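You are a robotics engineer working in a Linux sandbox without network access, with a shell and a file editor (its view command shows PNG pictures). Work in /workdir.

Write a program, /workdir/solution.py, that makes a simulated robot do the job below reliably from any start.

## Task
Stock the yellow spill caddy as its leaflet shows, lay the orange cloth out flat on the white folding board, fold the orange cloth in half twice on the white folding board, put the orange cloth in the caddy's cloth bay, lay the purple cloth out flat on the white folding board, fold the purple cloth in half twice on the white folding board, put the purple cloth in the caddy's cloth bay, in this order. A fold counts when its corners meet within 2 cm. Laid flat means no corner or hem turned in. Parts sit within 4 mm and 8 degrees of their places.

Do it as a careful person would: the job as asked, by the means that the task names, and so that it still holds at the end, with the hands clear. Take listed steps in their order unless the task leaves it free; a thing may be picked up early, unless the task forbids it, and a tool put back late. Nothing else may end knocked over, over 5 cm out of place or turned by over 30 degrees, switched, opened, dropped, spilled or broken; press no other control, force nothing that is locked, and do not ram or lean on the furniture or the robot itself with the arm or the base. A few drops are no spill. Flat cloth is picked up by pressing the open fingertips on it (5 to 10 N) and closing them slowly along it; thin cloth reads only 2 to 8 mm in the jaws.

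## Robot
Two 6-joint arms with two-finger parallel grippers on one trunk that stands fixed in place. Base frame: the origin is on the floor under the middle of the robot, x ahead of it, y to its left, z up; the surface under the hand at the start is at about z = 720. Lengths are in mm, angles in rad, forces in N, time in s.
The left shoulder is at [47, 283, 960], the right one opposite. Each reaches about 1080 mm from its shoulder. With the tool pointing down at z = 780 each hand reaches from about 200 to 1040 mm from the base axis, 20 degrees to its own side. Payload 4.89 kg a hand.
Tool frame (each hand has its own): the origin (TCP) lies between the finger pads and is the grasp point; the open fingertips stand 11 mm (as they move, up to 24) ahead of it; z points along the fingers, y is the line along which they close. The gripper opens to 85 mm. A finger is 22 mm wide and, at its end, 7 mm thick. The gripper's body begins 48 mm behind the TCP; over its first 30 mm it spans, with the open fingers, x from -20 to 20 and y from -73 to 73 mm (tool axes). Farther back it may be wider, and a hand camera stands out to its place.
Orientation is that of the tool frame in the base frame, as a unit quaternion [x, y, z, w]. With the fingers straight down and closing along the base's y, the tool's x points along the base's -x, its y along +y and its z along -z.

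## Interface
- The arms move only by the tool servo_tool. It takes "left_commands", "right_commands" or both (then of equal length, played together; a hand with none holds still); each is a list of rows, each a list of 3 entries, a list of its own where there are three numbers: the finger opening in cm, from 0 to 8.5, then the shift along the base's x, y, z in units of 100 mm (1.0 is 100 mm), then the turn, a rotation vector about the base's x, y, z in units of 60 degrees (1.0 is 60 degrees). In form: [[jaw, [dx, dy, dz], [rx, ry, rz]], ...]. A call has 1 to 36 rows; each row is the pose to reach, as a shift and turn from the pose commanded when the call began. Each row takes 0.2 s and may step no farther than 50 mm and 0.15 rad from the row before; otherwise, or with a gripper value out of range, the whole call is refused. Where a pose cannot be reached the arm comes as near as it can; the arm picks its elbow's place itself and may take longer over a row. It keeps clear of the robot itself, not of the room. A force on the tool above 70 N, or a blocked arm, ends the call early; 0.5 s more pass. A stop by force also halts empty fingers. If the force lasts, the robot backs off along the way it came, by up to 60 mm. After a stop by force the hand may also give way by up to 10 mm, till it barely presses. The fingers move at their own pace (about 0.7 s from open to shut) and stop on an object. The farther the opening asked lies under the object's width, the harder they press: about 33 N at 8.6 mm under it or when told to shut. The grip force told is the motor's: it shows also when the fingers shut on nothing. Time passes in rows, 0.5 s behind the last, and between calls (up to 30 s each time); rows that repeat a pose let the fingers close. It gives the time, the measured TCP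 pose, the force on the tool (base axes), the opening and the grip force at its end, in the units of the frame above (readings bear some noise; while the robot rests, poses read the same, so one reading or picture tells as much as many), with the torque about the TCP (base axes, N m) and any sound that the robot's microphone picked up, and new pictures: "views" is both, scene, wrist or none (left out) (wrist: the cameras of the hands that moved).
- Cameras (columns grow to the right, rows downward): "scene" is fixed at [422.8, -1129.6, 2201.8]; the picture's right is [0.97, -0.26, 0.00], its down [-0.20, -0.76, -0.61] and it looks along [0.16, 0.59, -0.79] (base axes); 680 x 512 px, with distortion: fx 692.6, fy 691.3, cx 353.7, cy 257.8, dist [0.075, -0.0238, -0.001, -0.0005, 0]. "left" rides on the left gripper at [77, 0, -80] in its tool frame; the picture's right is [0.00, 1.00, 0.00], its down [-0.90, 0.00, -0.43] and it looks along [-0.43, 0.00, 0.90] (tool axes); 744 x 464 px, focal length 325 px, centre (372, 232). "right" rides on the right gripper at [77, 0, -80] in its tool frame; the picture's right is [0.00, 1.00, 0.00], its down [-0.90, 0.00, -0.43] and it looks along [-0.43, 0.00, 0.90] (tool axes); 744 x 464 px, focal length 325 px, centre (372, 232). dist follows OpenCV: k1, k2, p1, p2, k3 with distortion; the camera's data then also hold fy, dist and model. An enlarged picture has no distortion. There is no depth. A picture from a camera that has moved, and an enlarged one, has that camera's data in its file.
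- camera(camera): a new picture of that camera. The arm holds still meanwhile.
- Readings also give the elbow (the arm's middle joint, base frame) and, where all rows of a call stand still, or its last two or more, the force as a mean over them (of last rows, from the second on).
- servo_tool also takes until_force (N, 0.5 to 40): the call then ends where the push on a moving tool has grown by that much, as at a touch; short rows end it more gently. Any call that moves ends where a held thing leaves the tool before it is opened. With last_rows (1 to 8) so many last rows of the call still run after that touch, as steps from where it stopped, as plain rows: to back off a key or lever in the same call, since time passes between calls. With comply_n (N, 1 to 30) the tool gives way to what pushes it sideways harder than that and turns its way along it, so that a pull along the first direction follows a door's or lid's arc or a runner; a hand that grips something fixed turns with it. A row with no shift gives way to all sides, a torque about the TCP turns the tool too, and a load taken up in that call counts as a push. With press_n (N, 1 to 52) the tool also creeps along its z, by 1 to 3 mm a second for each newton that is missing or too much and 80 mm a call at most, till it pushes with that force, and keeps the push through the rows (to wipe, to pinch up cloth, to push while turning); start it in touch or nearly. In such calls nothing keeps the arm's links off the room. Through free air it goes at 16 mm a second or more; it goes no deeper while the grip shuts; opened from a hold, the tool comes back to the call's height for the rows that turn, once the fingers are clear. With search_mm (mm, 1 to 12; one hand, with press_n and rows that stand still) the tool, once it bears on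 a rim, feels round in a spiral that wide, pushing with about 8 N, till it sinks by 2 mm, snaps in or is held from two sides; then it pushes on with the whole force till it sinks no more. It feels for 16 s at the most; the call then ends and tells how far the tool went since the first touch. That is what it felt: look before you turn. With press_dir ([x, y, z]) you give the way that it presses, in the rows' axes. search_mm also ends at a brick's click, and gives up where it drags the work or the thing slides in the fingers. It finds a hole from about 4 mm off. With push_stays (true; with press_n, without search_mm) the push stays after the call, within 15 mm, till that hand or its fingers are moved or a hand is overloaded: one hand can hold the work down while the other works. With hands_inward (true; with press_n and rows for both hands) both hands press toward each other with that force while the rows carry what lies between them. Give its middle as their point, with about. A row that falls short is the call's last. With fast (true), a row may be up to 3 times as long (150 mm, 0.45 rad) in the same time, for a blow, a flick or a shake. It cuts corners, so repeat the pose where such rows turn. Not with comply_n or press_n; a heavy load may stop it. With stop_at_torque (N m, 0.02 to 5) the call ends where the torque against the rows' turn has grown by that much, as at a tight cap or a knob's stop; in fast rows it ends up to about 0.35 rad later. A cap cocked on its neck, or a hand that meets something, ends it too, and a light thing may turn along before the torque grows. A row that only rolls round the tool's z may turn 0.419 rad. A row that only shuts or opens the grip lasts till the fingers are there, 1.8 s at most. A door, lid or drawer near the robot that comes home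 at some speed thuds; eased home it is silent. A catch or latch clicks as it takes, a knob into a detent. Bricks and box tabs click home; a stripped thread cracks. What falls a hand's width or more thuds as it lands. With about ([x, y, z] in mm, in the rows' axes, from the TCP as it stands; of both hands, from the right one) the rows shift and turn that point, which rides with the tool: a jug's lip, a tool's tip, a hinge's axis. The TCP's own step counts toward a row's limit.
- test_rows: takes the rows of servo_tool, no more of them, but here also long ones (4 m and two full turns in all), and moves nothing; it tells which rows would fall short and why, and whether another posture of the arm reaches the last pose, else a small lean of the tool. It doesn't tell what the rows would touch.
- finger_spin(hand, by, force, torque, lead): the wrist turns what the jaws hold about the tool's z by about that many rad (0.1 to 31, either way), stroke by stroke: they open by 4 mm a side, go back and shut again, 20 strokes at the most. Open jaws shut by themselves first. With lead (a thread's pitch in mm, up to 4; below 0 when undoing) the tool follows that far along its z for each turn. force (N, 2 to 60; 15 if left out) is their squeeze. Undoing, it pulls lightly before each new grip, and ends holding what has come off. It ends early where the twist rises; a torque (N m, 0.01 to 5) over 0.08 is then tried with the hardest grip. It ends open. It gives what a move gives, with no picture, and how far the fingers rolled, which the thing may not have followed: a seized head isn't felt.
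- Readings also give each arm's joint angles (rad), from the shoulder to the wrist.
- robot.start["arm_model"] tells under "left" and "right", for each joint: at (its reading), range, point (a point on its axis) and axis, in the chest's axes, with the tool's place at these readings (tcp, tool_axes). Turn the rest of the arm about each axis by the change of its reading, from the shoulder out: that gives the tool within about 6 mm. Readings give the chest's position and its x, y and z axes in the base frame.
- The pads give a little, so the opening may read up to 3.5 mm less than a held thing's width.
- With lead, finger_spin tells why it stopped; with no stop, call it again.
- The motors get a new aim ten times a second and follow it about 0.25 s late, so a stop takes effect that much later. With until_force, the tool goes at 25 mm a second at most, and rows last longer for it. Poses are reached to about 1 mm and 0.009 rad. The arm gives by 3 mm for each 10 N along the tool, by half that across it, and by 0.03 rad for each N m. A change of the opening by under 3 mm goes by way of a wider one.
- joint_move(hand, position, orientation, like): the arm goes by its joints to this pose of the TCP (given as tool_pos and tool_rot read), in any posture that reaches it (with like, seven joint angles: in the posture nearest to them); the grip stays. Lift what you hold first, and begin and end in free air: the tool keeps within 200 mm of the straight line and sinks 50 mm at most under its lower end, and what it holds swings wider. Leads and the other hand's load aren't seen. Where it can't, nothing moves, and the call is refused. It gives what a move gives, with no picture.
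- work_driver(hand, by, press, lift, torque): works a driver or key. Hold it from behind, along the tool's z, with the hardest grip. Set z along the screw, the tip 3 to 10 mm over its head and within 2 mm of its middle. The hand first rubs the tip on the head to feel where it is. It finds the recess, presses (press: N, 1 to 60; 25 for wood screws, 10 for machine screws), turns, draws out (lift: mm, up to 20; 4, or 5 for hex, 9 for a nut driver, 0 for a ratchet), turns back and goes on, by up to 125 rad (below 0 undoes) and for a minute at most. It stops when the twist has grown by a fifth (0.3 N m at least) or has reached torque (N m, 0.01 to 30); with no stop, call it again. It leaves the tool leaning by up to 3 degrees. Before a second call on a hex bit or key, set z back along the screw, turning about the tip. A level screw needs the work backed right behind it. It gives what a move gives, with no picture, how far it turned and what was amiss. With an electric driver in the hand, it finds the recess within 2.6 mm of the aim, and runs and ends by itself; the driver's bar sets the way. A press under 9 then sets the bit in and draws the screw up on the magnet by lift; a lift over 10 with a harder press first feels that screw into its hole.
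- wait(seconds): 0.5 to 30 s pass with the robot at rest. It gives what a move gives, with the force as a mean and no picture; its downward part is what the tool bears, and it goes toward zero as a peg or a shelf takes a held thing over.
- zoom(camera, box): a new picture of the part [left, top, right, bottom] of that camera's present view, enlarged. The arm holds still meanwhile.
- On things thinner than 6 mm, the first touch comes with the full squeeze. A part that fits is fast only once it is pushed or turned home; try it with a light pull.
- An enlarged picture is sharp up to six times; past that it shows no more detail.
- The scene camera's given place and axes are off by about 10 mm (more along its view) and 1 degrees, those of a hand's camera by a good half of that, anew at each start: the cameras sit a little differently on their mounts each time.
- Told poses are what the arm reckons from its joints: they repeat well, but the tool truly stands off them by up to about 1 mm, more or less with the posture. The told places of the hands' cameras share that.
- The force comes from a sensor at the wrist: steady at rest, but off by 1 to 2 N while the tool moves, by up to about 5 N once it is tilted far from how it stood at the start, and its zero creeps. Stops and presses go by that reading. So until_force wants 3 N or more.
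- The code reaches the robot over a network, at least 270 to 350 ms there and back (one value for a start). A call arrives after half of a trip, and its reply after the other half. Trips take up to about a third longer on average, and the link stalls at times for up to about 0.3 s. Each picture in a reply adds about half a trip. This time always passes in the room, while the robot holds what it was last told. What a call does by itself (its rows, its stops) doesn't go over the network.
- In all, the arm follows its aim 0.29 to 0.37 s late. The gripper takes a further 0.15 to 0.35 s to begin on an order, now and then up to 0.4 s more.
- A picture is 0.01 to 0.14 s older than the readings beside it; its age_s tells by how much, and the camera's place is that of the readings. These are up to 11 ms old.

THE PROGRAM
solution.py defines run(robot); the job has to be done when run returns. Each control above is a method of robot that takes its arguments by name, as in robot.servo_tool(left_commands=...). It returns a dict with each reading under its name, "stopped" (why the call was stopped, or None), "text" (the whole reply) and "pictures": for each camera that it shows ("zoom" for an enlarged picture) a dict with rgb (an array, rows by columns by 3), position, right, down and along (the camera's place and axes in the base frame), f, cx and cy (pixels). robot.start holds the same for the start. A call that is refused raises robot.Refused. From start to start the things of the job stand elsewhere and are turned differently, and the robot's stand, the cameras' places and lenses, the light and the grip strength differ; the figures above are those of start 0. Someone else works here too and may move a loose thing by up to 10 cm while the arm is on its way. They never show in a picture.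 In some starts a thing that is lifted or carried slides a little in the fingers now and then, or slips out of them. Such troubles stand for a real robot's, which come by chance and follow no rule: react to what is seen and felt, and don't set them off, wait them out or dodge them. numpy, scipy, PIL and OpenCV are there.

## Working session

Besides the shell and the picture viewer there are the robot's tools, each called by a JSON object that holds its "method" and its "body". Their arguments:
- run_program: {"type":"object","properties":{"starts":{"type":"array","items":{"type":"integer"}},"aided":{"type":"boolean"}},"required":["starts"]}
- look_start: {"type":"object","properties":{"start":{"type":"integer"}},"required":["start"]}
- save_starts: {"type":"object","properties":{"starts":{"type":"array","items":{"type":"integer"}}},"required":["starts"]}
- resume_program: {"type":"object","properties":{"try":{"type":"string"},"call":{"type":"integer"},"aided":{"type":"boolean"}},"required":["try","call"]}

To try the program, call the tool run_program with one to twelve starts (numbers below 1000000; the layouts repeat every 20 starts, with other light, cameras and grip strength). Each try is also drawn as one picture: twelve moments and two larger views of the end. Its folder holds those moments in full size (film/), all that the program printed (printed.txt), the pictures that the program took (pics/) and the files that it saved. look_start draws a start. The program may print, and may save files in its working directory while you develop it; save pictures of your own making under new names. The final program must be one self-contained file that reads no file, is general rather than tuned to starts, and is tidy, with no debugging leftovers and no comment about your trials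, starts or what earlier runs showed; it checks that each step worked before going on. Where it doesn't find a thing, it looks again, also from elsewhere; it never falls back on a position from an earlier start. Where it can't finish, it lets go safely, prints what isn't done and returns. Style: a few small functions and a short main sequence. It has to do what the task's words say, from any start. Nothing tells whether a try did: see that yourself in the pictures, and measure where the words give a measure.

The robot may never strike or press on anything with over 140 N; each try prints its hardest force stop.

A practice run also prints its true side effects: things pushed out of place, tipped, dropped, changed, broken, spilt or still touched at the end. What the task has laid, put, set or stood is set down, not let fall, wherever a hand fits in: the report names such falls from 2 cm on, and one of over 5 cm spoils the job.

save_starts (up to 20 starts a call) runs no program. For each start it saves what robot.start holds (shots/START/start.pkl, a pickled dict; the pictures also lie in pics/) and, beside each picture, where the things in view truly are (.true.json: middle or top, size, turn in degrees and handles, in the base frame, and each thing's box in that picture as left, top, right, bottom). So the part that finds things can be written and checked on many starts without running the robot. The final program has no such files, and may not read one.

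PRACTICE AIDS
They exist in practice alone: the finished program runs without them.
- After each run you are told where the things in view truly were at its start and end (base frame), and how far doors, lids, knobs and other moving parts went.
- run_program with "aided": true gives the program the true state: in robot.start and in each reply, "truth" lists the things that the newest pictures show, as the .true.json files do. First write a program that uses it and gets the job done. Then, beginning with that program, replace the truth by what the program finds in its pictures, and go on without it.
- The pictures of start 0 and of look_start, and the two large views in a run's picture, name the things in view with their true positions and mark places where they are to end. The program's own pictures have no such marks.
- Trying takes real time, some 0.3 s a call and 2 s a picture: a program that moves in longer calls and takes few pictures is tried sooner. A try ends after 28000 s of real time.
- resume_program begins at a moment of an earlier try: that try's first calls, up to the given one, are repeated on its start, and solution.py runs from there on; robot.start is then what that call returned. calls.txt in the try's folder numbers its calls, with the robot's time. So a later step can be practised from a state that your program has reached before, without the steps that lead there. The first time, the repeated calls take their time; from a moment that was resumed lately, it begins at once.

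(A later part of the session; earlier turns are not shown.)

```bash
cd /workdir && cat src/b_calib.py src/c_parts.py src/d_stock.py
```

```text
# ---------------------------------------------------------------- board and calibration

def find_board(view):
    """Centre and corners of the white board, or None."""
    plan = Plan(view, view.point([372, 200], BOARD_Z), 400, BOARD_Z, 2.0)
    pale = plan.rgb.min(axis=2)
    mask = cv2.morphologyEx((pale > 0.68 * np.percentile(pale, 92)).astype(np.uint8), cv2.MORPH_OPEN, disc(16))
    for outline in outlines(mask):
        rect = cv2.minAreaRect(plan.xy(outline).astype(np.float32))
        if np.abs(np.array(rect[1]) - BOARD_SIZE).max() < 25:
            return np.array(rect[0]), cv2.boxPoints(rect)
    return None


def find_dot(view, near):
    """Pixel of the board's screw head near this place, or None."""
    plan = Plan(view, near, 26, BOARD_Z, 0.5)
    grey = cv2.GaussianBlur(plan.rgb.mean(axis=2), (0, 0), 1)
    around = cv2.morphologyEx(grey, cv2.MORPH_CLOSE, disc(13))
    dark = 1 - grey / (around + 1e-3)
    for outline in outlines((dark > 0.17) & (around > 0.6 * np.percentile(grey, 80))):
        middle, radius = cv2.minEnclosingCircle(outline)
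        if 5 < radius < 10.5 and cv2.contourArea(outline) > 2.1 * radius ** 2:
            weight = dark * cv2.circle(np.zeros_like(dark), np.int32(np.round(middle)), int(radius + 3), 1, -1)
            m = cv2.moments(np.maximum(weight - 0.06, 0))
            return view.pixel(at(plan.xy([m['m10'] / m['m00'], m['m01'] / m['m00']]), BOARD_Z))
    return None


def fit_mount(views, dots):
    """The mount error that makes all views agree on the board's four screw heads, or None."""
    seen = [(view.picture, i, find_dot(view, dot)) for view in views for i, dot in enumerate(dots)]
    seen = [s for s in seen if s[2] is not None]
    middle = dots.mean(axis=0)
    bearings = heading(dots[0] - middle) + 90 * np.round((heading((dots - middle).T) - heading(dots[0] - middle)) / 90)

    def misses(p):
        places = p[6:9] + [at(DOT_RADIUS * toward(b + p[9]), 0) for b in bearings]
        errors = [View(picture, p[:6]).pixel(places[i]) - pixel for picture, i, pixel in seen]
        return np.r_[np.ravel(errors), p[:3] / 40, p[3:6] / 3, (p[8] - BOARD_Z) / 2]

    fit = least_squares(misses, np.r_[np.zeros(6), middle, BOARD_Z, 0], loss='soft_l1', f_scale=0.4)
    fit = least_squares(misses, fit.x, loss='cauchy', f_scale=0.4)
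    return fit.x[:6] if (np.abs(fit.fun[:-7]) < 0.8).sum() >= 20 else None


def calibrate(arms, hand):
    """Finds the board, and from it the hand camera's mount error and colour cast; gives the board's centre."""
    side = SIDE[hand]
    for spot in ([780, 0], [780, 150 * side], [700, -100 * side], [860, 0]):
        views = [look_at(arms, hand, at(spot, TABLE_Z), 390, -15 * side, -10)]
        board = find_board(views[0])
        if board is None:
            continue
        centre, corners = board
        for yaw, lean in ((-60, 8), (-110, -5), (-20, 20), (35, -10)):
            views.append(look_at(arms, hand, at(centre, BOARD_Z), 350, yaw * side, lean))
        mount = fit_mount(views, centre + 0.93 * (corners - centre))
        if mount is not None:
            arms.mount[hand] = mount
            white = np.median(Plan(views[0], centre, 120, BOARD_Z, 4).rgb.reshape(-1, 3), axis=0)
            arms.gain[hand] = 0.8 / white
            park(arms, hand)
            return find_board(View(views[0].picture, mount))[0]
    raise Failed('the folding board was not found')


# ---------------------------------------------------------------- finding the caddy and the tubes

CADDY_TOP = 750.0
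BAY_Z = 724.0
CADDY_HALF = np.array([165.0, 122.0])
BAY_HALF = np.array([160.0, 86.0])
HOLE_ROW = 88.0
BAY_ROW = -31.0
CAP_HEIGHT = 15.0
LABEL_HALF_ANGLE = 74.0
# In the leaflet's order; hole is the place of its hole along the caddy, shades its range of brightness.
Tube = namedtuple('Tube', 'name radius height hole hue shades')
TUBES = [Tube('granule shaker', 23.5, 105, 130.5, 115, (0.08, 1.2)),
         Tube('degreaser bottle', 19.0, 95, 63.7, 228, (0.1, 1.2)),
         Tube('glove tube', 16.0, 85, 4.0, 178, (0.1, 1.2)),
         Tube('waste bag tube', 13.0, 85, -50.0, None, (-0.1, 0.21)),
         Tube('test strip tube', 10.5, 70, -97.7, 0, (0.14, 1.2)),
         Tube('bag tie tube', 8.5, 75, -140.7, None, (0.13, 0.64))]


class Caddy(namedtuple('Caddy', 'centre yaw')):
    """Pose of the caddy; yaw points along the holes toward the largest."""

    def place(self, along, across):
        return self.centre + along * toward(self.yaw) + across * toward(self.yaw - 90)


def slopes(image, soft, blur=1.0):
    """Two channels of unit arrows toward the brighter side, shorter where the slope is under soft."""
    smooth = cv2.GaussianBlur(image.astype(np.float32), (0, 0), blur)
    arrows = np.dstack(np.gradient(smooth)[::-1])
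    return arrows / np.sqrt((arrows ** 2).sum(axis=2, keepdims=True) + np.float32(soft ** 2))


def match(arrows, shape):
    """For each pixel, how well (up to 1) the arrows fit the edges of a bright shape centred there."""
    edges = np.dstack(np.gradient(cv2.GaussianBlur(shape.astype(np.float32), (0, 0), 0.6))[::-1])
    edges /= np.linalg.norm(edges, axis=2).sum()
    return sum(cv2.filter2D(arrows[..., i], -1, edges[..., i], borderType=cv2.BORDER_CONSTANT) for i in (0, 1))


def round_shape(radius):
    steps = np.arange(-int(radius) - 4, int(radius) + 5)
    return np.clip(radius + 0.5 - np.hypot(*np.meshgrid(steps, steps)), 0, 1)


def peak(score):
    """Value and sub-pixel place (column, row) of the highest score."""
    row, col = np.unravel_index(score[1:-1, 1:-1].argmax(), np.subtract(score.shape, 2))
    patch = score[row:row + 3, col:col + 3]
    shift = [(a - c) / (2 * min(a - 2 * b + c, -1e-9)) for a, b, c in (patch[1], patch[:, 1])]
    return float(patch[1, 1]), np.array([col + 1, row + 1]) + np.clip(shift, -0.5, 0.5)


def yellowness(rgb):
    return np.maximum(np.minimum(rgb[..., 0], 1.5 * rgb[..., 1]) - rgb[..., 2], 0)


def colour_likeness(rgb, hue, shades):
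    """From 0 to 1: how like this hue (None for black, grey and white) and range of brightness."""
    bright = rgb.max(axis=-1)
    like = ramp(bright, shades[0] - 0.04, shades[0] + 0.04) * ramp(bright, shades[1] + 0.04, shades[1] - 0.04)
    if hue is None:
        greenish = (rgb[..., 1] - rgb[..., 0]) / (bright + 0.15)
        return like * ramp(greenish, 0.11, 0.06) * ramp(np.ptp(rgb, axis=-1) / (bright + 0.15), 0.4, 0.28)
    hsv = cv2.cvtColor(rgb.astype(np.float32), cv2.COLOR_RGB2HSV)
    return like * ramp(hsv[..., 1], 0.32, 0.5) * ramp(np.abs(wrap(hsv[..., 0] - hue)), 35, 23)


def caddy_shape(yaw, scale):
    """The caddy's top face as a plan shows it."""
    steps = np.arange(-int(212 / scale), int(212 / scale) + 1) * scale
    grid = np.dstack(np.meshgrid(steps, steps))
    along, across = grid @ toward(yaw), grid @ toward(yaw - 90)
    depth = np.minimum(CADDY_HALF[0] - np.abs(along), CADDY_HALF[1] - np.abs(across))
    depth = np.minimum(depth, np.maximum(np.abs(along) - BAY_HALF[0], np.abs(across - BAY_ROW) - BAY_HALF[1]))
    for tube in TUBES:
        depth = np.minimum(depth, np.hypot(along - tube.hole, across - HOLE_ROW) - tube.radius - 1.5)
    return np.clip(depth / scale + 0.5, 0, 1)


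def find_caddy(view, caddy, spread=180, least=0.4):
    """The caddy's pose, turned from the given one by spread at most, or None."""
    for scale, half, turns in ((3.0, 330, np.arange(-spread, spread + 1, 3)), (1.5, 225, np.arange(-2, 2.1, 0.4))):
        plan = Plan(view, caddy.centre, half, CADDY_TOP, scale)
        arrows = slopes(yellowness(plan.rgb), 0.015, 0.7)
        score, spot, yaw = max(((*peak(match(arrows, caddy_shape(yaw, scale))), yaw) for yaw in caddy.yaw + turns),
                               key=lambda found: found[0])
        caddy = Caddy(plan.xy(spot), yaw)
    DEBUG['caddy'] = score
    return caddy if score > least else None


def find_hole(view, tube, near):
    """Centre of the tube's empty hole, if it shows within a few mm of this place; else None."""
    plan = Plan(view, near, tube.radius + 12, CADDY_TOP - 1.5, 0.4)
    score, spot = peak(-match(slopes(yellowness(plan.rgb), 0.012, 1.5), round_shape((tube.radius + 1.2) / 0.4)))
    DEBUG['hole'] = score
    return plan.xy(spot) if score > 0.5 and np.linalg.norm(plan.xy(spot) - near) < 6 else None


def tube_wall(view, tube, xy, bearings, heights):
    """The tube's wall unrolled: a row a height, a column a bearing."""
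    angle, z = np.meshgrid(np.radians(bearings), heights)
    return view.sample(np.dstack([xy[0] + tube.radius * np.cos(angle), xy[1] + tube.radius * np.sin(angle), z]))


def find_tube(view, tube, near, half, foot=TABLE_Z):
    """Where the tube stands upright within half of this place, or None."""
    scale = 0.5 if half < 80 else 1.0
    plan = Plan(view, near, half + tube.radius, foot + tube.height, scale)
    pale = plan.rgb.min(axis=2)
    inner = round_shape(0.8 * tube.radius / scale)
    white = cv2.filter2D(np.clip(pale / 0.55, 0, 1), -1, inner / inner.sum())
    scores = match(slopes(pale, 0.012 * scale, 0.7 / scale), round_shape((tube.radius - 0.8) / scale)) * white ** 2
    found = []
    for _ in range(3):
        score, spot = peak(scores)
        xy = plan.xy(spot)
        cv2.circle(scores, np.int32(spot), int(tube.radius / scale), 0, -1)
        wall = tube_wall(view, tube, xy, heading(view.centre[:2] - xy) + np.arange(-30, 31, 10),
                         foot + tube.height - CAP_HEIGHT - np.arange(3, 9))
        found.append((score - 0.3 + 0.3 * colour_likeness(wall, tube.hue, tube.shades).mean(), xy))
    DEBUG['tube'] = found
    score, xy = max(found, key=lambda f: f[0])
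    return xy if score > 0.55 else None


def find_label(view, tube, xy, foot):
    """The bearing that the tube's label faces."""
    bearings = heading(view.centre[:2] - xy) + np.arange(-62, 63)
    rows = tube_wall(view, tube, xy, bearings, foot + np.arange(35, tube.height - 26, 0.5))
    pale = cv2.GaussianBlur(np.percentile(rows.min(axis=2), 80, axis=0)[None], (0, 0), 2)[0]
    rise = np.log((pale[12:] + 0.1) / (pale[:-12] + 0.1))
    edge = np.abs(rise).argmax()
    DEBUG['label'] = rise[edge]
    if abs(rise[edge]) < 0.2:
        return bearings[62] + (0 if pale.mean() > 0.3 else 180)
    return bearings[edge + 6] + np.sign(rise[edge]) * LABEL_HALF_ANGLE


def likeness(view, tube):
    """For each pixel: how like the tube's body it is, how like its cap, either, and whether it shows."""
    rgb = cv2.GaussianBlur(view.picture['rgb'] * view.gain / 255, (0, 0), 0.7)
    body = colour_likeness(rgb, tube.hue, tube.shades)
    cap = colour_likeness(rgb, None, (0.4, 2)) * (1 - 0.6 * body)
    shown = view.shows(np.dstack(np.meshgrid(np.arange(rgb.shape[1]), np.arange(rgb.shape[0]))))
    maps = np.dstack([body, cap, np.maximum(body, cap)]) - 0.5
    return cv2.GaussianBlur(maps * shown[..., None], (0, 0), 1)


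def tube_ends(tube, guesses):
    """Foot and axis for rows of (x, y of the middle, lowest z, bearing, rise)."""
    bearing, rise = np.radians(guesses[:, 3:].T)
    axis = np.c_[np.cos(bearing) * np.cos(rise), np.sin(bearing) * np.cos(rise), np.sin(rise)]
    z = guesses[:, 2] + tube.radius * np.abs(np.cos(rise)) + tube.height / 2 * np.abs(np.sin(rise))
    return np.c_[guesses[:, :2], z] - axis * tube.height / 2, axis


def pose_scores(view, maps, tube, guesses):
    """How well each guess puts the tube's colours inside its outline and other colours outside."""
    foot, axis = tube_ends(tube, guesses)
    sight = view.centre - foot - axis * tube.height / 2
    side = np.cross(axis, sight)
    side /= np.linalg.norm(side, axis=1, keepdims=True)
    front = np.cross(side, axis)
    rim = front * np.sign((axis * sight).sum(axis=1, keepdims=True))
    r, h = tube.radius, tube.height

    def fit(points, kind):
        col, row = np.round(view.pixel(points)).astype(int).T
        return maps[row.clip(0, maps.shape[0] - 1), col.clip(0, maps.shape[1] - 1), kind]

    total = 0
    stations = [(2, 0), (14, 0), (28, 0), (h / 2, 2), (h - 23, 0), (h - 18, 0), (h - 12, 1), (h - 3, 1)]
    for along, kind in stations:
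        middle = foot + axis * along
        total += sum(fit(middle + r * (s * side + np.sqrt(1 - s * s) * front), kind) for s in (-0.8, 0, 0.8))
        total -= sum(fit(middle + (r + 2.5) * s * side, kind % 2) for s in (-1, 1))
    total -= 3 * fit(foot - 2.5 * axis + (r + 1) * rim, 0) + 3 * fit(foot + (h + 2.5) * axis - (r + 1) * rim, 1)
    total += 3 * fit(foot + (h - 1) * axis - (r - 2) * rim * (rim * front).sum(axis=1, keepdims=True).clip(0), 1)
    return total / 24.5


def fit_tube(views, tube, near, spread):
    """The score (up to 1) and the row (see tube_ends) that best explain the views, however the tube lies."""
    rng = np.random.default_rng(0)
    maps = [likeness(view, tube) for view in views]

    def scores(guesses):
        guesses[:, 2] = guesses[:, 2].clip(TABLE_Z, CADDY_TOP)
        guesses[:, 4] = guesses[:, 4].clip(-90, 90)
        return np.mean([pose_scores(v, m, tube, guesses) for v, m in zip(views, maps)], axis=0)

    count = 60000
    guesses = np.c_[near[:2] + rng.uniform(-spread, spread, (count, 2)),
                    rng.choice([TABLE_Z, BAY_Z, CADDY_TOP], count, p=[0.45, 0.45, 0.1]),
                    rng.uniform(-180, 180, count), rng.choice([-30, 0, 0, 0, 0, 25, 50, 90], count)]
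    guesses = guesses[np.argsort(-scores(guesses))[:60]]
    for size in np.geomspace(1, 0.04, 36):
        tries = guesses[:, None] + rng.normal(size=(len(guesses), 60, 5)) * size * [8, 8, 5, 25, 20]
        tries[:, 0] = guesses
        marks = scores(tries.reshape(-1, 5)).reshape(len(guesses), -1)
        guesses = tries[np.arange(len(guesses)), marks.argmax(axis=1)]
    return marks.max(), guesses[marks.max(axis=1).argmax()]
DEBUG = {}


# ---------------------------------------------------------------- stocking the caddy

# How a tube lies: the middle of its cap's top, and the bearing and rise of its axis toward the cap.
Lie = namedtuple('Lie', 'top bearing rise')
# How the hand holds a tube: its lean from the axis, and the TCP's place under the top and beside the axis.
Grip = namedtuple('Grip', 'lean depth aside')
# The caddy, and where the other tubes stand (None if that is not known).
Scene = namedtuple('Scene', 'caddy others')


def hand_pose(lie, grip):
    frame = spin(lie.bearing) * Rot.from_euler('y', 90 - lie.rise, degrees=True)
    return lie.top + frame.apply([-grip.aside, 0, -grip.depth]), frame * ori(0, grip.lean)


def in_hole(tube, hole, yaw, lift=0.0):
    return Lie(at(hole, BAY_Z + tube.height + lift), yaw, 90)


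def ground(points, scene, margin=2.0):
    """Height of whatever is under these points."""
    offset = points[..., :2] - scene.caddy.centre
    along, across = offset @ toward(scene.caddy.yaw), offset @ toward(scene.caddy.yaw - 90)
    z = np.where((np.abs(along) < CADDY_HALF[0] + margin) & (np.abs(across) < CADDY_HALF[1] + margin), CADDY_TOP, TABLE_Z)
    z = np.where((np.abs(along) < BAY_HALF[0] - margin) & (np.abs(across - BAY_ROW) < BAY_HALF[1] - margin), BAY_Z, z)
    for tube, xy in scene.others.items():
        if xy is not None:
            z = np.where(np.linalg.norm(points[..., :2] - xy, axis=-1) < tube.radius + margin + 2, BAY_Z + tube.height, z)
    return z


def clearance(pos, rot, jaw, scene):
    """The least height of the hand over what is under it."""
    tip, half = tip_length(jaw), jaw / 2
    finger = [(11, half, tip), (11, half + 7, tip), (11, half + 13, tip - 7), (11, half + 13, tip - 38),
              (14, half + 33, tip - 46), (18, 70, -65), (38, 20, -100)]
    edge = np.vstack([np.linspace(a, b, 5) for a, b in zip(finger, finger[1:])])
    boxes = [(x, y, z) for x, z in ((70, -95), (88, -83), (98, -104), (-52, -83), (-52, -121)) for y in (-20, 0, 20)]
    points = pos + rot.apply(np.vstack([edge * [x, y, 1] for x in (-1, -0.5, 0, 0.5, 1) for y in (-1, 1)] + [boxes]))
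    return (points[:, 2] - ground(points, scene)).min()


def locate_caddy(arms):
    for spot, yaw in (([820, -420], -80), ([820, -420], 0), ([780, -520], -40), ([800, -250], -30)):
        view = look_at(arms, 'right', at(spot, CADDY_TOP), 350, yaw, -12)
        caddy = find_caddy(view, Caddy(np.array(spot, float), 0.0))
        if caddy is not None:
            return caddy
    raise Failed('the caddy was not found')


def survey(arms, tube, caddy):
    """Looks over the tubes and the caddy; gives the scene and where this tube seems to stand."""
    spot = np.array([800, -240])
    view = look_at(arms, 'right', at(spot, 780), 320, -90, -5)
    caddy = find_caddy(view, caddy, 6) or locate_caddy(arms)
    turn = TUBES.index(tube)
    others = {other: caddy.place(other.hole, HOLE_ROW) for other in TUBES[:turn]}
    others.update({other: find_tube(view, other, spot, 300) for other in TUBES[turn:]})
    print('   survey', caddy, round(DEBUG['caddy'], 2), list(others.values())[turn:])
    return Scene(caddy, others), others.pop(tube)


def inspect(arms, tube, xy, foot):
    """The tube's top and its label's bearing, if a close look shows it upright at this place; else None."""
    view = look_at(arms, 'right', at(xy, foot + tube.height - 20), 220, -60, 10)
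    seen = find_tube(view, tube, xy, 15, foot)
    print('   inspect', seen, round(DEBUG['tube'][0][0], 2))
    if seen is None or np.linalg.norm(seen - xy) > 4.5:
        return None
    return at(seen, foot + tube.height), find_label(view, tube, seen, foot)


def search_tube(arms, tube, near):
    """Finds how the tube lies or stands, looking at this place first and then all over the table."""
    for spot in (near, [800, -280], [700, -500], [920, -500], [700, -100], [900, -100]):
        views = [look_at(arms, 'right', at(spot, TABLE_Z) + 25 * at(toward(yaw), 0), 330, yaw, -8) for yaw in (-70, 30)]
        score, guess = fit_tube(views, tube, np.array(spot), 170)
        print('   search', spot, round(score, 2), guess)
        if score < 0.3:
            continue
        views = [look_at(arms, 'right', at(guess, 750), 250, yaw, 8) for yaw in (55, -5, -65)]
        score, guess = fit_tube(views, tube, guess, 25)
        print('   closer', round(score, 2), guess)
        if score > 0.5:
            guess[4] = 90 if guess[4] > 82 else 0 if abs(guess[4]) < 4 else guess[4]
            foot, axis = tube_ends(tube, guess[None])
            return Lie((foot + tube.height * axis)[0], *guess[3:])
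    raise Failed(f'the {tube.name} was not found')


def close_on(arms, tube, pos, rot, jaw, careful=False):
    """Comes down on the tube with open fingers and grips it."""
    arms.go({'right': [(pos + 45 * UP, rot, jaw)]}, step=30)
    if arms.go({'right': (pos, rot, jaw)}, step=22, hold=1, **({'until_force': 10} if careful else {})):
        raise Failed(f'the fingers met something at the {tube.name}')
    arms.go({'right': (pos, rot, 0)}, hold=1)
    show(arms, '   gripped')
    if abs(arms.width('right') + 1 - 2 * tube.radius) > 3:
        raise Failed(f'the {tube.name} was not gripped')


def grip_upright(arms, tube, top, label, scene):
    """Grips a standing tube by its cap; gives the grip and the yaw in the hole that best sets the label."""
    row, jaw = scene.caddy.yaw, 2 * tube.radius + 18
    hole, turn = scene.caddy.place(tube.hole, HOLE_ROW), wrap(row + 180 - label)
    options = []
    for yaw in range(-70, 71, 5):
        hole_yaw = row + np.clip(wrap(yaw - row) + turn, -35, 35)
        grips = (Grip(lean, 8, 0) for lean in range(0, 45, 4))
        grip = next((g for g in grips if all(in_reach('right', *hand_pose(lie, g)) for lie in (
            Lie(top + [6, 0, 112], yaw, 90), in_hole(tube, hole + [6, 0], hole_yaw, 108)))), None)
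        if grip is not None:
            tight = max(0, 3 - clearance(*hand_pose(Lie(top, yaw, 90), grip), jaw, scene))
            options.append((abs(wrap(yaw + turn - hole_yaw)) + 0.5 * grip.lean + 0.1 * abs(yaw) + 10 * tight, yaw, hole_yaw, grip))
    if not options:
        raise Failed(f'the {tube.name} or its hole is out of reach')
    _, yaw, hole_yaw, grip = min(options)
    arms.go({'right': (at(top, max(top[2] + 50, SAFE_Z - 15)), ori(yaw, grip.lean), jaw + 12)}, hold=1)
    xy = find_tube(arms.look('right'), tube, top, 8, top[2] - tube.height)
    if xy is None:
        raise Failed(f'the {tube.name} is no longer there')
    print('   upright', xy, 'label', round(wrap(label - 270)), 'yaws', yaw, round(hole_yaw), grip, round(min(options)[0]))
    close_on(arms, tube, *hand_pose(Lie(at(xy, top[2]), yaw, 90), grip), jaw)
    return grip, hole_yaw


def roll_clear(arms, tube, lie, scene):
    """Rolls a lying tube away from the wall beside it with the shut fingertips."""
    middle = lie.top - tube.height / 2 * (spin(lie.bearing) * Rot.from_euler('y', -lie.rise, degrees=True)).apply([1, 0, 0])
    away = min((lie.bearing + 90, lie.bearing - 90), key=lambda a: ground(
        middle[:2] + np.arange(tube.radius, tube.radius + 60)[:, None] * toward(a), scene, 0).mean())
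    rot = ori(wrap(away, 180))
    starts = [middle + at(back * toward(away), tube.radius + 22) for back in range(-7, 10)]
    start = max(starts, key=lambda pos: min(0, clearance(pos, rot, 0, scene)))
    arms.go({'right': [(at(start, SAFE_Z), rot, 0), (start + 14 * UP, rot, 0)]})
    arms.go({'right': (start - 6 * UP, rot, 0)}, step=3, until_force=3)
    show(arms, '   rolling')
    end = arms.pos['right'] + at(45 * toward(away), -0.5)
    arms.go({'right': [(end, rot, 0)]}, step=7)
    arms.go({'right': (at(end, SAFE_Z), rot, 85)})


def grip_fallen(arms, tube, lie, scene, mishaps):
    """Grips a lying tube away from the last mishaps, by its cap if it can then be stood up and else by its middle; None if it is boxed in."""
    jaw, options = min(85, 2 * tube.radius + 16), []
    for tilt, turn, aside, shift in product((-45, -30, -15, 0, 15, 30), (0, -8, 8), range(0, 19, 2), (0, -5, 5)):
        lean = 90 - lie.rise + tilt
        for depth in (10,) if lean <= 50 else (tube.height / 2, 15, tube.height - 15):
            grip, spot = Grip(lean, depth, aside), lie._replace(bearing=lie.bearing + turn)
            pos, rot = hand_pose(lie, grip)[0] + at(shift * toward(lie.bearing + 90), 0), hand_pose(spot, grip)[1]
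            cost = (lean > 50) * (40 + abs(tilt)) + abs(lean - 40) / 4 + 3 * abs(turn) + aside + abs(shift) + abs(depth - 40) / 4
            options.append((cost, grip, pos, rot))
    for _, grip, pos, rot in sorted(options, key=lambda option: option[0]):
        if (grip.lean >= 0 and all(np.linalg.norm(pos[:2] - xy) > 18 for xy in mishaps[-3:]) and clearance(pos, rot, jaw, scene) > 0.5
                and in_reach('right', pos, rot) and in_reach('right', pos + 60 * UP, rot)):
            print('   fallen', lie, grip, pos)
            arms.go({'right': (at(pos, SAFE_Z + 15), rot, jaw)})
            close_on(arms, tube, pos, rot, jaw, careful=True)
            return grip
    return None


def lay_in_bay(arms, tube, grip, caddy):
    """Lays the held tube down in the empty bay, the cap toward the robot."""
    bearing = min(caddy.yaw + 150, 160)
    top = at(caddy.place(-40, BAY_ROW) + tube.height / 2 * toward(bearing), BAY_Z + tube.radius)
    pos, rot = hand_pose(Lie(top, bearing, 0), grip)
    arms.go({'right': [(at(arms.pos['right'], SAFE_Z + 15), None, None), (at(pos, SAFE_Z + 15), rot, None),
                       (pos + 22 * UP, rot, None)]}, step=30)
    arms.go({'right': (pos - 6 * UP, rot, None)}, step=5, until_force=4)
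    release(arms, tube)
    return top


def release(arms, tube):
    arms.go({'right': (None, None, 2 * tube.radius + 16)}, hold=2)
    arms.go({'right': (at(arms.pos['right'], max(SAFE_Z + 10, arms.pos['right'][2])), None, None)}, step=30)


def carry_to_hole(arms, tube, grip, yaw, scene):
    """Carries the held tube, low if the way is free, and sights its hole; gives the caddy and the hole."""
    caddy, start = scene.caddy, arms.pos['right']
    beside = caddy.place(tube.hole, HOLE_ROW) + 70 * toward(yaw + 112)
    way = np.linspace(start[:2], beside, 60)
    free = grip.lean < 28 and grip.aside == 0 and all(
        xy is not None and np.linalg.norm(way - xy, axis=1).min() > tube.radius + other.radius + 14
        for other, xy in scene.others.items())
    pos, rot = hand_pose(in_hole(tube, beside, yaw, 46 if free else 108), grip)
    arms.go({'right': [(at(start, max(pos[2], start[2] + 20)), None, None), (pos, rot, None)]}, step=30, hold=1)
    for bearing in (112, 135, 95):
        hole = find_hole(arms.look('right'), tube, caddy.place(tube.hole, HOLE_ROW))
        print('   hole', 'low' if free else 'high', caddy.place(tube.hole, HOLE_ROW), hole, round(DEBUG['hole'], 2))
        if hole is not None:
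            return caddy, hole
        arms.go({'right': (at(arms.pos['right'], 960), None, None)})
        caddy = locate_caddy(arms)
        beside = caddy.place(tube.hole, HOLE_ROW) + 88 * toward(yaw + bearing)
        arms.go({'right': (*hand_pose(in_hole(tube, beside, yaw, 108), grip), None)}, hold=1)
    raise Failed(f'the hole for the {tube.name} was not found')


def push_home(arms, tube, grip, yaw, hole):
    """Lowers the held tube into its hole, feeling for it if the tube lands on the rim, and lets go."""
    seat, rot = hand_pose(in_hole(tube, hole, yaw), grip)
    arms.go({'right': [(at(seat, arms.pos['right'][2]), rot, None),
                       (at(seat, min(arms.pos['right'][2], seat[2] + 46)), rot, None)]}, step=25, hold=1)
    arms.go({'right': (seat - 10 * UP, rot, None)}, step=5, until_force=8)
    show(arms, '   down %.1f' % (arms.pos['right'][2] - seat[2]))
    if arms.pos['right'][2] > seat[2] + 6:
        arms.go({'right': (None, None, None)}, hold=3, press_n=10, press_dir=[0, 0, -1], search_mm=7)
        show(arms, '   search %.1f' % (arms.pos['right'][2] - seat[2]))
    if arms.pos['right'][2] > seat[2] + 18:
        raise Failed(f'the {tube.name} did not go into its hole')
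    release(arms, tube)


def set_label(arms, tube, hole, scene):
    """Checks that the tube stands in its hole, and turns it there till its label faces as on the leaflet."""
    for _ in range(5):
        found = inspect(arms, tube, hole, BAY_Z)
        if found is None:
            raise Failed(f'the {tube.name} is not in its hole')
        print('   label off', round(wrap(scene.caddy.yaw + 180 - found[1])), found[0][:2] - hole)
        if abs(wrap(scene.caddy.yaw + 180 - found[1])) < 6:
            return
        grip, yaw = grip_upright(arms, tube, *found, scene)
        arms.go({'right': (arms.pos['right'] + 3 * UP, ori(yaw, grip.lean), None)}, hold=1)
        arms.go({'right': (arms.pos['right'] - 8 * UP, None, None)}, step=4, until_force=6)
        release(arms, tube)


def put_down(arms, tube, grip, caddy):
    """Ends a failed attempt: a tube that is still held is stood in the bay, and the hand goes up."""
    if grip is not None and grip.lean <= 50 and arms.jaw['right'] == 0 and arms.width('right') > 2 * tube.radius - 4:
        pos, rot = hand_pose(in_hole(tube, caddy.place(0, BAY_ROW), caddy.yaw), grip)
        high = max(arms.pos['right'][2], pos[2] + 108)
        arms.go({'right': [(at(arms.pos['right'], high), None, None), (at(pos, high), rot, None), (pos + 40 * UP, rot, None)]})
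        arms.go({'right': (pos - 15 * UP, rot, None)}, step=5, until_force=5)
    release(arms, tube)


def stock_tube(arms, tube, caddy):
    """Brings one tube into its hole, from wherever it stands or has fallen; gives the caddy's pose."""
    last_seen, mishaps = None, []
    for _ in range(12):
        grip = None
        try:
            scene, xy = survey(arms, tube, caddy)
            caddy, hole = scene.caddy, scene.caddy.place(tube.hole, HOLE_ROW)
            found = None if xy is None else inspect(arms, tube, xy, float(ground(xy, scene, 0)))
            if found is None:
                lie = search_tube(arms, tube, next(p[:2] for p in (last_seen, xy, caddy.centre) if p is not None))
                last_seen = lie.top
                if lie.rise == 90:
                    found = inspect(arms, tube, lie.top[:2], lie.top[2] - tube.height) or (lie.top, caddy.yaw + 180)
            if found is not None and np.linalg.norm(found[0][:2] - hole) < 5 and found[0][2] < BAY_Z + tube.height + 8:
                hole = found[0][:2]
            else:
                grip, yaw = grip_upright(arms, tube, *found, scene) if found else (grip_fallen(arms, tube, lie, scene, mishaps), caddy.yaw)
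                if grip is None:
                    roll_clear(arms, tube, lie, scene)
                    mishaps.clear()
                    continue
                if grip.lean > 50:
                    last_seen = lay_in_bay(arms, tube, grip, caddy)
                    continue
                caddy, hole = carry_to_hole(arms, tube, grip, yaw, scene)
                push_home(arms, tube, grip, yaw, hole)
            set_label(arms, tube, hole, scene._replace(caddy=caddy))
            return caddy
        except Failed as trouble:
            print('TROUBLE', tube.name, trouble, arms.pos['right'], arms.reply['time'])
            last_seen = arms.pos['right']
            mishaps.append(last_seen[:2])
            put_down(arms, tube, grip, caddy)
    raise Failed(f'the {tube.name} is not in its hole')


def stock_caddy(arms):
    caddy = locate_caddy(arms)
    for tube in TUBES:
        caddy = stock_tube(arms, tube, caddy)
    park(arms, 'right')
    return caddy
```

```bash
cd /workdir && ls runs | tail -30 && cat tmp/seq.sh short.sh lastlog.sh mont.py tmp/pick.py; cat tmp/cal0.txt tmp/cal37.txt; tmp/seq.sh 069 | cut -c1-700
```

```text
057_start38
057_start39
057_start40
057_start41
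057_start42
057_start43
057_start44
058_start0
059_start0
060_start0
061_start0
062_start0
063_start0
064_start0
065_start0
066_start0
067_start0
068_start37
069_start45
069_start46
069_start47
069_start48
069_start49
069_start50
069_start51
069_start52
069_start53
069_start54
069_start55
069_start56
#!/bin/bash
for d in /workdir/runs/$1_start*; do echo -n "${d##*start}: "; awk '/^VARIANT/{printf "v%s ", $2} /^CADDY/{printf "stocked(%d) ", $NF} /^== seen/{ if ($3>0) printf "%s[%s %s %s %s %s %s] ", $6,$9,$10,$11,$12,$13,$14; else printf "%s ", $6} /DRAG/{printf "D "} /FETCH/{printf "fe "} /TURN/{printf "T%s ", $2} /CENTRE/{printf "C "} /SPREAD/{printf "S "} /FOLDED/{printf "FOLD "} /CARRY/{printf "BAY "} /^DONE/{printf "DONE(%d) ", $4} /TROUBLE/{printf "! "}' <(sed 's/\[ */[/; /^== seen/s/[][]//g' $d/log.txt); echo; done
#!/bin/bash
# short.sh [rundir]: the log without the routine lines
d=${1:-$(ls -d /workdir/runs/* | tail -1)}; grep -v "moved\|press\|rubbed" $d/log.txt | sed 's/F\[[^]]*\]//g; s/  */ /g; s/ d \[.*//' | cut -c1-140
#!/bin/bash
d=$(ls -d /workdir/runs/* | tail -1); echo $d; cut -c1-190 $d/log.txt
python3 /workdir/mont.py ${1:-4} ${2:-420} $(ls $d/pics/*.png | grep -v 000_ | ${3:-cat})
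import sys,cv2,numpy as np,os
def mont(files,out,cols=3,w=620):
    if os.path.exists(out): os.remove(out)
    ims=[]
    for f in files:
        im=cv2.imread(f); h=int(w*464/744)
        s=min(w/im.shape[1],h/im.shape[0]); im=cv2.resize(im,None,fx=s,fy=s,interpolation=cv2.INTER_AREA)
        c=np.zeros((h,w,3),np.uint8); c[:im.shape[0],:im.shape[1]]=im[:h,:w]
        cv2.putText(c,os.path.basename(f)[:-4],(3,14),0,0.5,(0,255,255),1); ims.append(c)
    while len(ims)%cols: ims.append(np.zeros_like(ims[0]))
    cv2.imwrite(out,np.vstack([np.hstack(ims[i:i+cols]) for i in range(0,len(ims),cols)]))
if __name__=='__main__':
    mont(sys.argv[3:],'/workdir/tmp/m.png',int(sys.argv[1]),int(sys.argv[2]))
"""pick.py RUN 'condition on prev move m, open o, tag' cols width max : montage of zooms with the log's verdicts"""
import sys,glob,os,cv2,numpy as np,re
def entries(d):
    zs=sorted(glob.glob(d+'/pics/*zoom.png'),key=lambda f:int(os.path.basename(f).split('_')[0])); out=[]; m='-'
    L=open(d+'/log.txt').read().split('\n'); k=0; tr=None
    for i,l in enumerate(L):
        s=l.strip()
        if s.startswith('true'): tr=np.array(eval(s[5:s.index(']]')+2]))
        for key in ('SPREAD','TURN','FETCH','DRAG','FOLDED','CARRY','CENTRE','TROUBLE','SMOOTH'):
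            if s.startswith(key): m=key
        if s.startswith('== ') and k<len(zs):
            out.append(dict(f=zs[k],m=m,o=float(s.split('open')[1].split()[0]),tag=s.split()[1],purple='purple' in s,true=tr,s=d.split('start')[1],line=i,L=L)); k+=1; m='-'
    return out
if __name__=='__main__':
    run,cond,cols,w,mx=sys.argv[1],sys.argv[2],int(sys.argv[3]),int(sys.argv[4]),int(sys.argv[5]); ims=[]
    for d in sorted(glob.glob(f'/workdir/runs/{run}_start*')):
        for e in entries(d):
            if eval(cond,{},e):
                im=cv2.resize(cv2.imread(e['f']),(w,w*464//744),interpolation=cv2.INTER_AREA)
                if e['purple']: im=cv2.LUT(im,(255*(np.arange(256)/255)**0.6).astype(np.uint8))
                cv2.putText(im,'%s:%s %s %.2f'%(e['s'],os.path.basename(e['f'])[:-9],e['m'][:2],e['o']),(2,12),0,0.45,(0,255,255),1); ims.append(im)
    print(len(ims)); ims=ims[:mx]; ims+=[ims[0]*0]*(-len(ims)%cols)
    cv2.imwrite('/workdir/tmp/m.png',np.vstack([np.hstack(ims[i:i+cols]) for i in range(0,len(ims),cols)]))
    arms.mount['left'] = np.array([2.044, -3.601, -7.301, 0.178, -0.415, -0.419]); arms.gain['left'] = np.array([1.103, 1.229, 1.408])
    arms.mount['right'] = np.array([-1.105, 2.612, 16.958, -0.052, 0.579, -0.033]); arms.gain['right'] = np.array([1.321, 1.383, 1.505])
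    arms.mount['left'] = np.array([-0. , -4.1,  0.6,  0.2,  0. ,  0.4]); arms.gain['left'] = np.array([1.1, 1.12, 1.2])
    arms.mount['right'] = np.array([-2.3, -3. , -7.1,  0.2,  0.2,  0.4]); arms.gain['right'] = np.array([1.2, 1.2, 1.3])
45: v1 stocked(246) 0.34 T0 0.39 fe 0.55 T-61 0.59 S 0.96 ! 0.94[266 267 275 277 371 396] S 0.93 T180 0.87 S 0.95 S 0.88 T178 0.89 S 0.97 S 0.95 T83 0.82 T-54 0.73 D 0.36 T149 0.4 S 0.73 S 0.68 T86 0.73 S 0.91 S 
46: v1 stocked(247) 0.34 T0 0.38 fe 0.55 S 0.88 T-88 0.82 S 1.0 FOLD 0.54[6 20 272 272 273 274] FOLD 0.29[8 16 18 20 21 21] D 0.26 fe 0.26 fe 0.27 D 0.27 fe 0.27 fe 0.26 D 0.5 S 0.85 T174 0.7 fe 0.74 S 
47: v1 stocked(249) 0.34 T0 0.36 fe 0.5 T-48 0.52 S 1.0 FOLD 0.54[4 19 271 274 274 277] FOLD 0.29[11 11 18 21 21 22] D 0.23 fe ! 0.23 fe ! 0.23 D 0.34 T-179 0.34 fe 0.33 S 0.59 T156 0.6 S 0.97 S 0.97 S 0.96 S 0.97 FOLD 
48: v0 stocked(251) 0.34 fe 0.55 T159 0.61 fe 0.75 S 0.71 T109 0.75 S 0.94 S 0.91 T180 0.8 D 0.33 T-29 0.34 ! 0.34 ! 0.35 D 0.43 D 0.34 S 0.57 T-140 0.57 S 0.95 S 0.92 T-180 0.8 S 
49: v1 stocked(253) 0.34 T0 0.36 fe 0.57 T-158 0.59 ! 0.58 ! 0.58 D 0.42 S 0.84 T-90 0.7 S 0.89 S 0.86 T-95 0.86 S 0.94 S 0.95 S 0.95 S 0.96 FOLD 0.52[5 19 273 274 275 276] FOLD 0.28[9 12 13 14 16 17] BAY 
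50: v1 stocked(250) 0.34 T0 0.35 fe 0.44 T-56 0.44 T110 0.49 T-92 0.47 S 0.99 FOLD 0.55[6 23 269 272 272 276] FOLD 0.29[7 9 11 23 24 24] D 0.26 fe 0.26 fe 0.26 D 0.37 S 0.7 T105 0.69 S 0.96 FOLD 0.51[3 14 271 271 272 272] FOLD 0.28[4 5 8 14 17 18] BAY 
51: v0 stocked(244) 0.34 fe 0.59 T-97 0.62 fe 0.75 S 0.96 T-85 0.78 T59 0.82 T142 0.82 S 0.95 S 0.96 S 0.94 T179 0.79 D 0.53 D 0.39 S 0.7 T-152 0.71 S 0.94 S 0.95 S 0.98 FOLD 0.51[7 15 271 272 275 276] FOLD 
52: v1 stocked(256) 0.34 T0 0.39 fe 0.46 T-61 0.45 S 0.97 S 0.91 T-179 0.68 T47 0.78 S 0.96 FOLD 0.51[4 22 273 274 274 275] FOLD 0.29[5 27 28 29 35 38] BAY 0.3[4 26 36 39 43 47] D 0.42 fe 0.41 fe ! ! ! ! ! ! 
53: v0 stocked(253) 0.34 fe 0.61 S 0.98 T-180 0.91 S 1.0 FOLD 0.52[6 11 276 276 277 277] FOLD 0.27[2 4 6 19 19 19] BAY 0.27[2 9 11 12 17 18] DONE(632) 0.34 fe 0.38 fe 0.38 fe 0.41 T44 0.59 S 0.98 FOLD 0.54[8 14 272 273 274 275] FOLD 0.28[10 11 15 15 16 17] BAY 
54: v0 ! ! stocked(303) 0.34 fe 0.66 S 0.99 FOLD 0.53[8 10 273 275 276 278] FOLD 0.28[3 11 11 12 13 14] BAY 0.29[9 11 16 24 28 33] DONE(593) 0.34 fe 0.38 fe ! 0.38 fe 0.34 D 0.47 fe 0.58 T-57 0.59 S 1.0 FOLD 0.51[2 7 270 271 277 278] FOLD 0.28[6 8 12 12 16 17] BAY 
55: v0 ! stocked(309) 0.34 fe 0.63 T162 0.69 S 0.78 S 0.7 D 0.4 T142 0.41 S 0.9 T-179 0.75 S 0.99 S 0.97 S 0.96 S 0.89 S 0.89 S 0.91 S 0.93 S 
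56: v1 stocked(260) 0.34 T0 0.35 fe 0.49 S 0.69 T-168 0.53 fe 0.68 S 0.92 T-83 0.82 T56 0.86 S ! 0.41 D 0.34 T133 0.38 S 0.79 T-175 0.68 S 0.9 S 0.88 S 0.88 S 0.84 T-101 0.87 ! 0.85 S 
```

```bash
cd /workdir && python3 tmp/pick.py 069 "m=='FETCH' and not purple and 0.43<o<0.67" 4 480 16; for s in 48 51 53 54 55; do grep -A8 -m1 "== seen 0 orange open 0.[56]" runs/069_start$s/log.txt | grep "rated\|pairs\|TURN" | cut -c1-330;  grep -B2 -m1 "== seen 0 orange open 0.[56]" runs/069_start$s/log.txt | grep true | cut -c1-120; done
```

```text
12
   rated 0.51 [((1.3), ([654., 128.])), ((2.1), ([761., 171.])), ((4.6), ([800., 321.])), ((1.8), ([799., 384.])), ((1.4), ([567., 354.]))]
   pairs [((3.7), ([654., 128.]), ([567., 354.])), ((4.2), ([567., 354.]), ([799., 384.])), ((4.8), ([799., 384.]), ([761., 171.]))]
   TURN 159
      true [[800, 386, 721], [567, 354, 719], [653, 125, 730], [749, 207, 724]] open 0.55 top 763.0 d [235 300 186 245 2
   rated 0.54 [((1.4), ([652., 127.])), ((2.3), ([756., 168.])), ((1.4), ([801., 380.])), ((1.6), ([556., 349.]))]
   pairs [((3.7), ([556., 349.]), ([801., 380.])), ((4.0), ([652., 127.]), ([556., 349.])), ((4.5), ([801., 380.]), ([756., 168.]))]
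   TURN -97
      true [[805, 384, 721], [557, 349, 714], [656, 125, 730], [749, 205, 724]] open 0.59 top 773.0 d [251 299 188 245 2
   rated 0.57 [((1.7), ([652., 127.])), ((1.2), ([759., 136.])), ((3.6), ([799., 320.])), ((1.5), ([799., 382.])), ((1.6), ([568., 371.]))]
   pairs [((3.0), ([799., 382.]), ([759., 136.])), ((3.9), ([568., 371.]), ([799., 382.])), ((4.2), ([652., 127.]), ([568., 371.]))]
      true [[802, 385, 721], [569, 371, 720], [652, 126, 731], [761, 136, 724]] open 0.61 top 769.0 d [233 299 252 259 3
   rated 0.62 [((1.7), ([658., 126.])), ((1.2), ([772., 125.])), ((2.0), ([794., 390.])), ((1.4), ([563., 368.]))]
   pairs [((3.3), ([794., 390.]), ([772., 125.])), ((4.0), ([658., 126.]), ([563., 368.])), ((4.4), ([563., 368.]), ([794., 390.]))]
      true [[793, 393, 721], [562, 368, 718], [657, 124, 732], [771, 125, 724]] open 0.66 top 765.0 d [232 302 269 262 3
   rated 0.58 [((1.5), ([654., 129.])), ((1.2), ([763., 132.])), ((1.8), ([776., 394.])), ((1.3), ([573., 381.]))]
   pairs [((3.7), ([654., 129.]), ([573., 381.])), ((3.8), ([776., 394.]), ([763., 132.])), ((5.0), ([573., 381.]), ([776., 394.]))]
   TURN 162
      true [[768, 393, 734], [573, 383, 720], [655, 127, 732], [765, 132, 724]] open 0.63 top 767.0 d [196 289 261 269 3
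```

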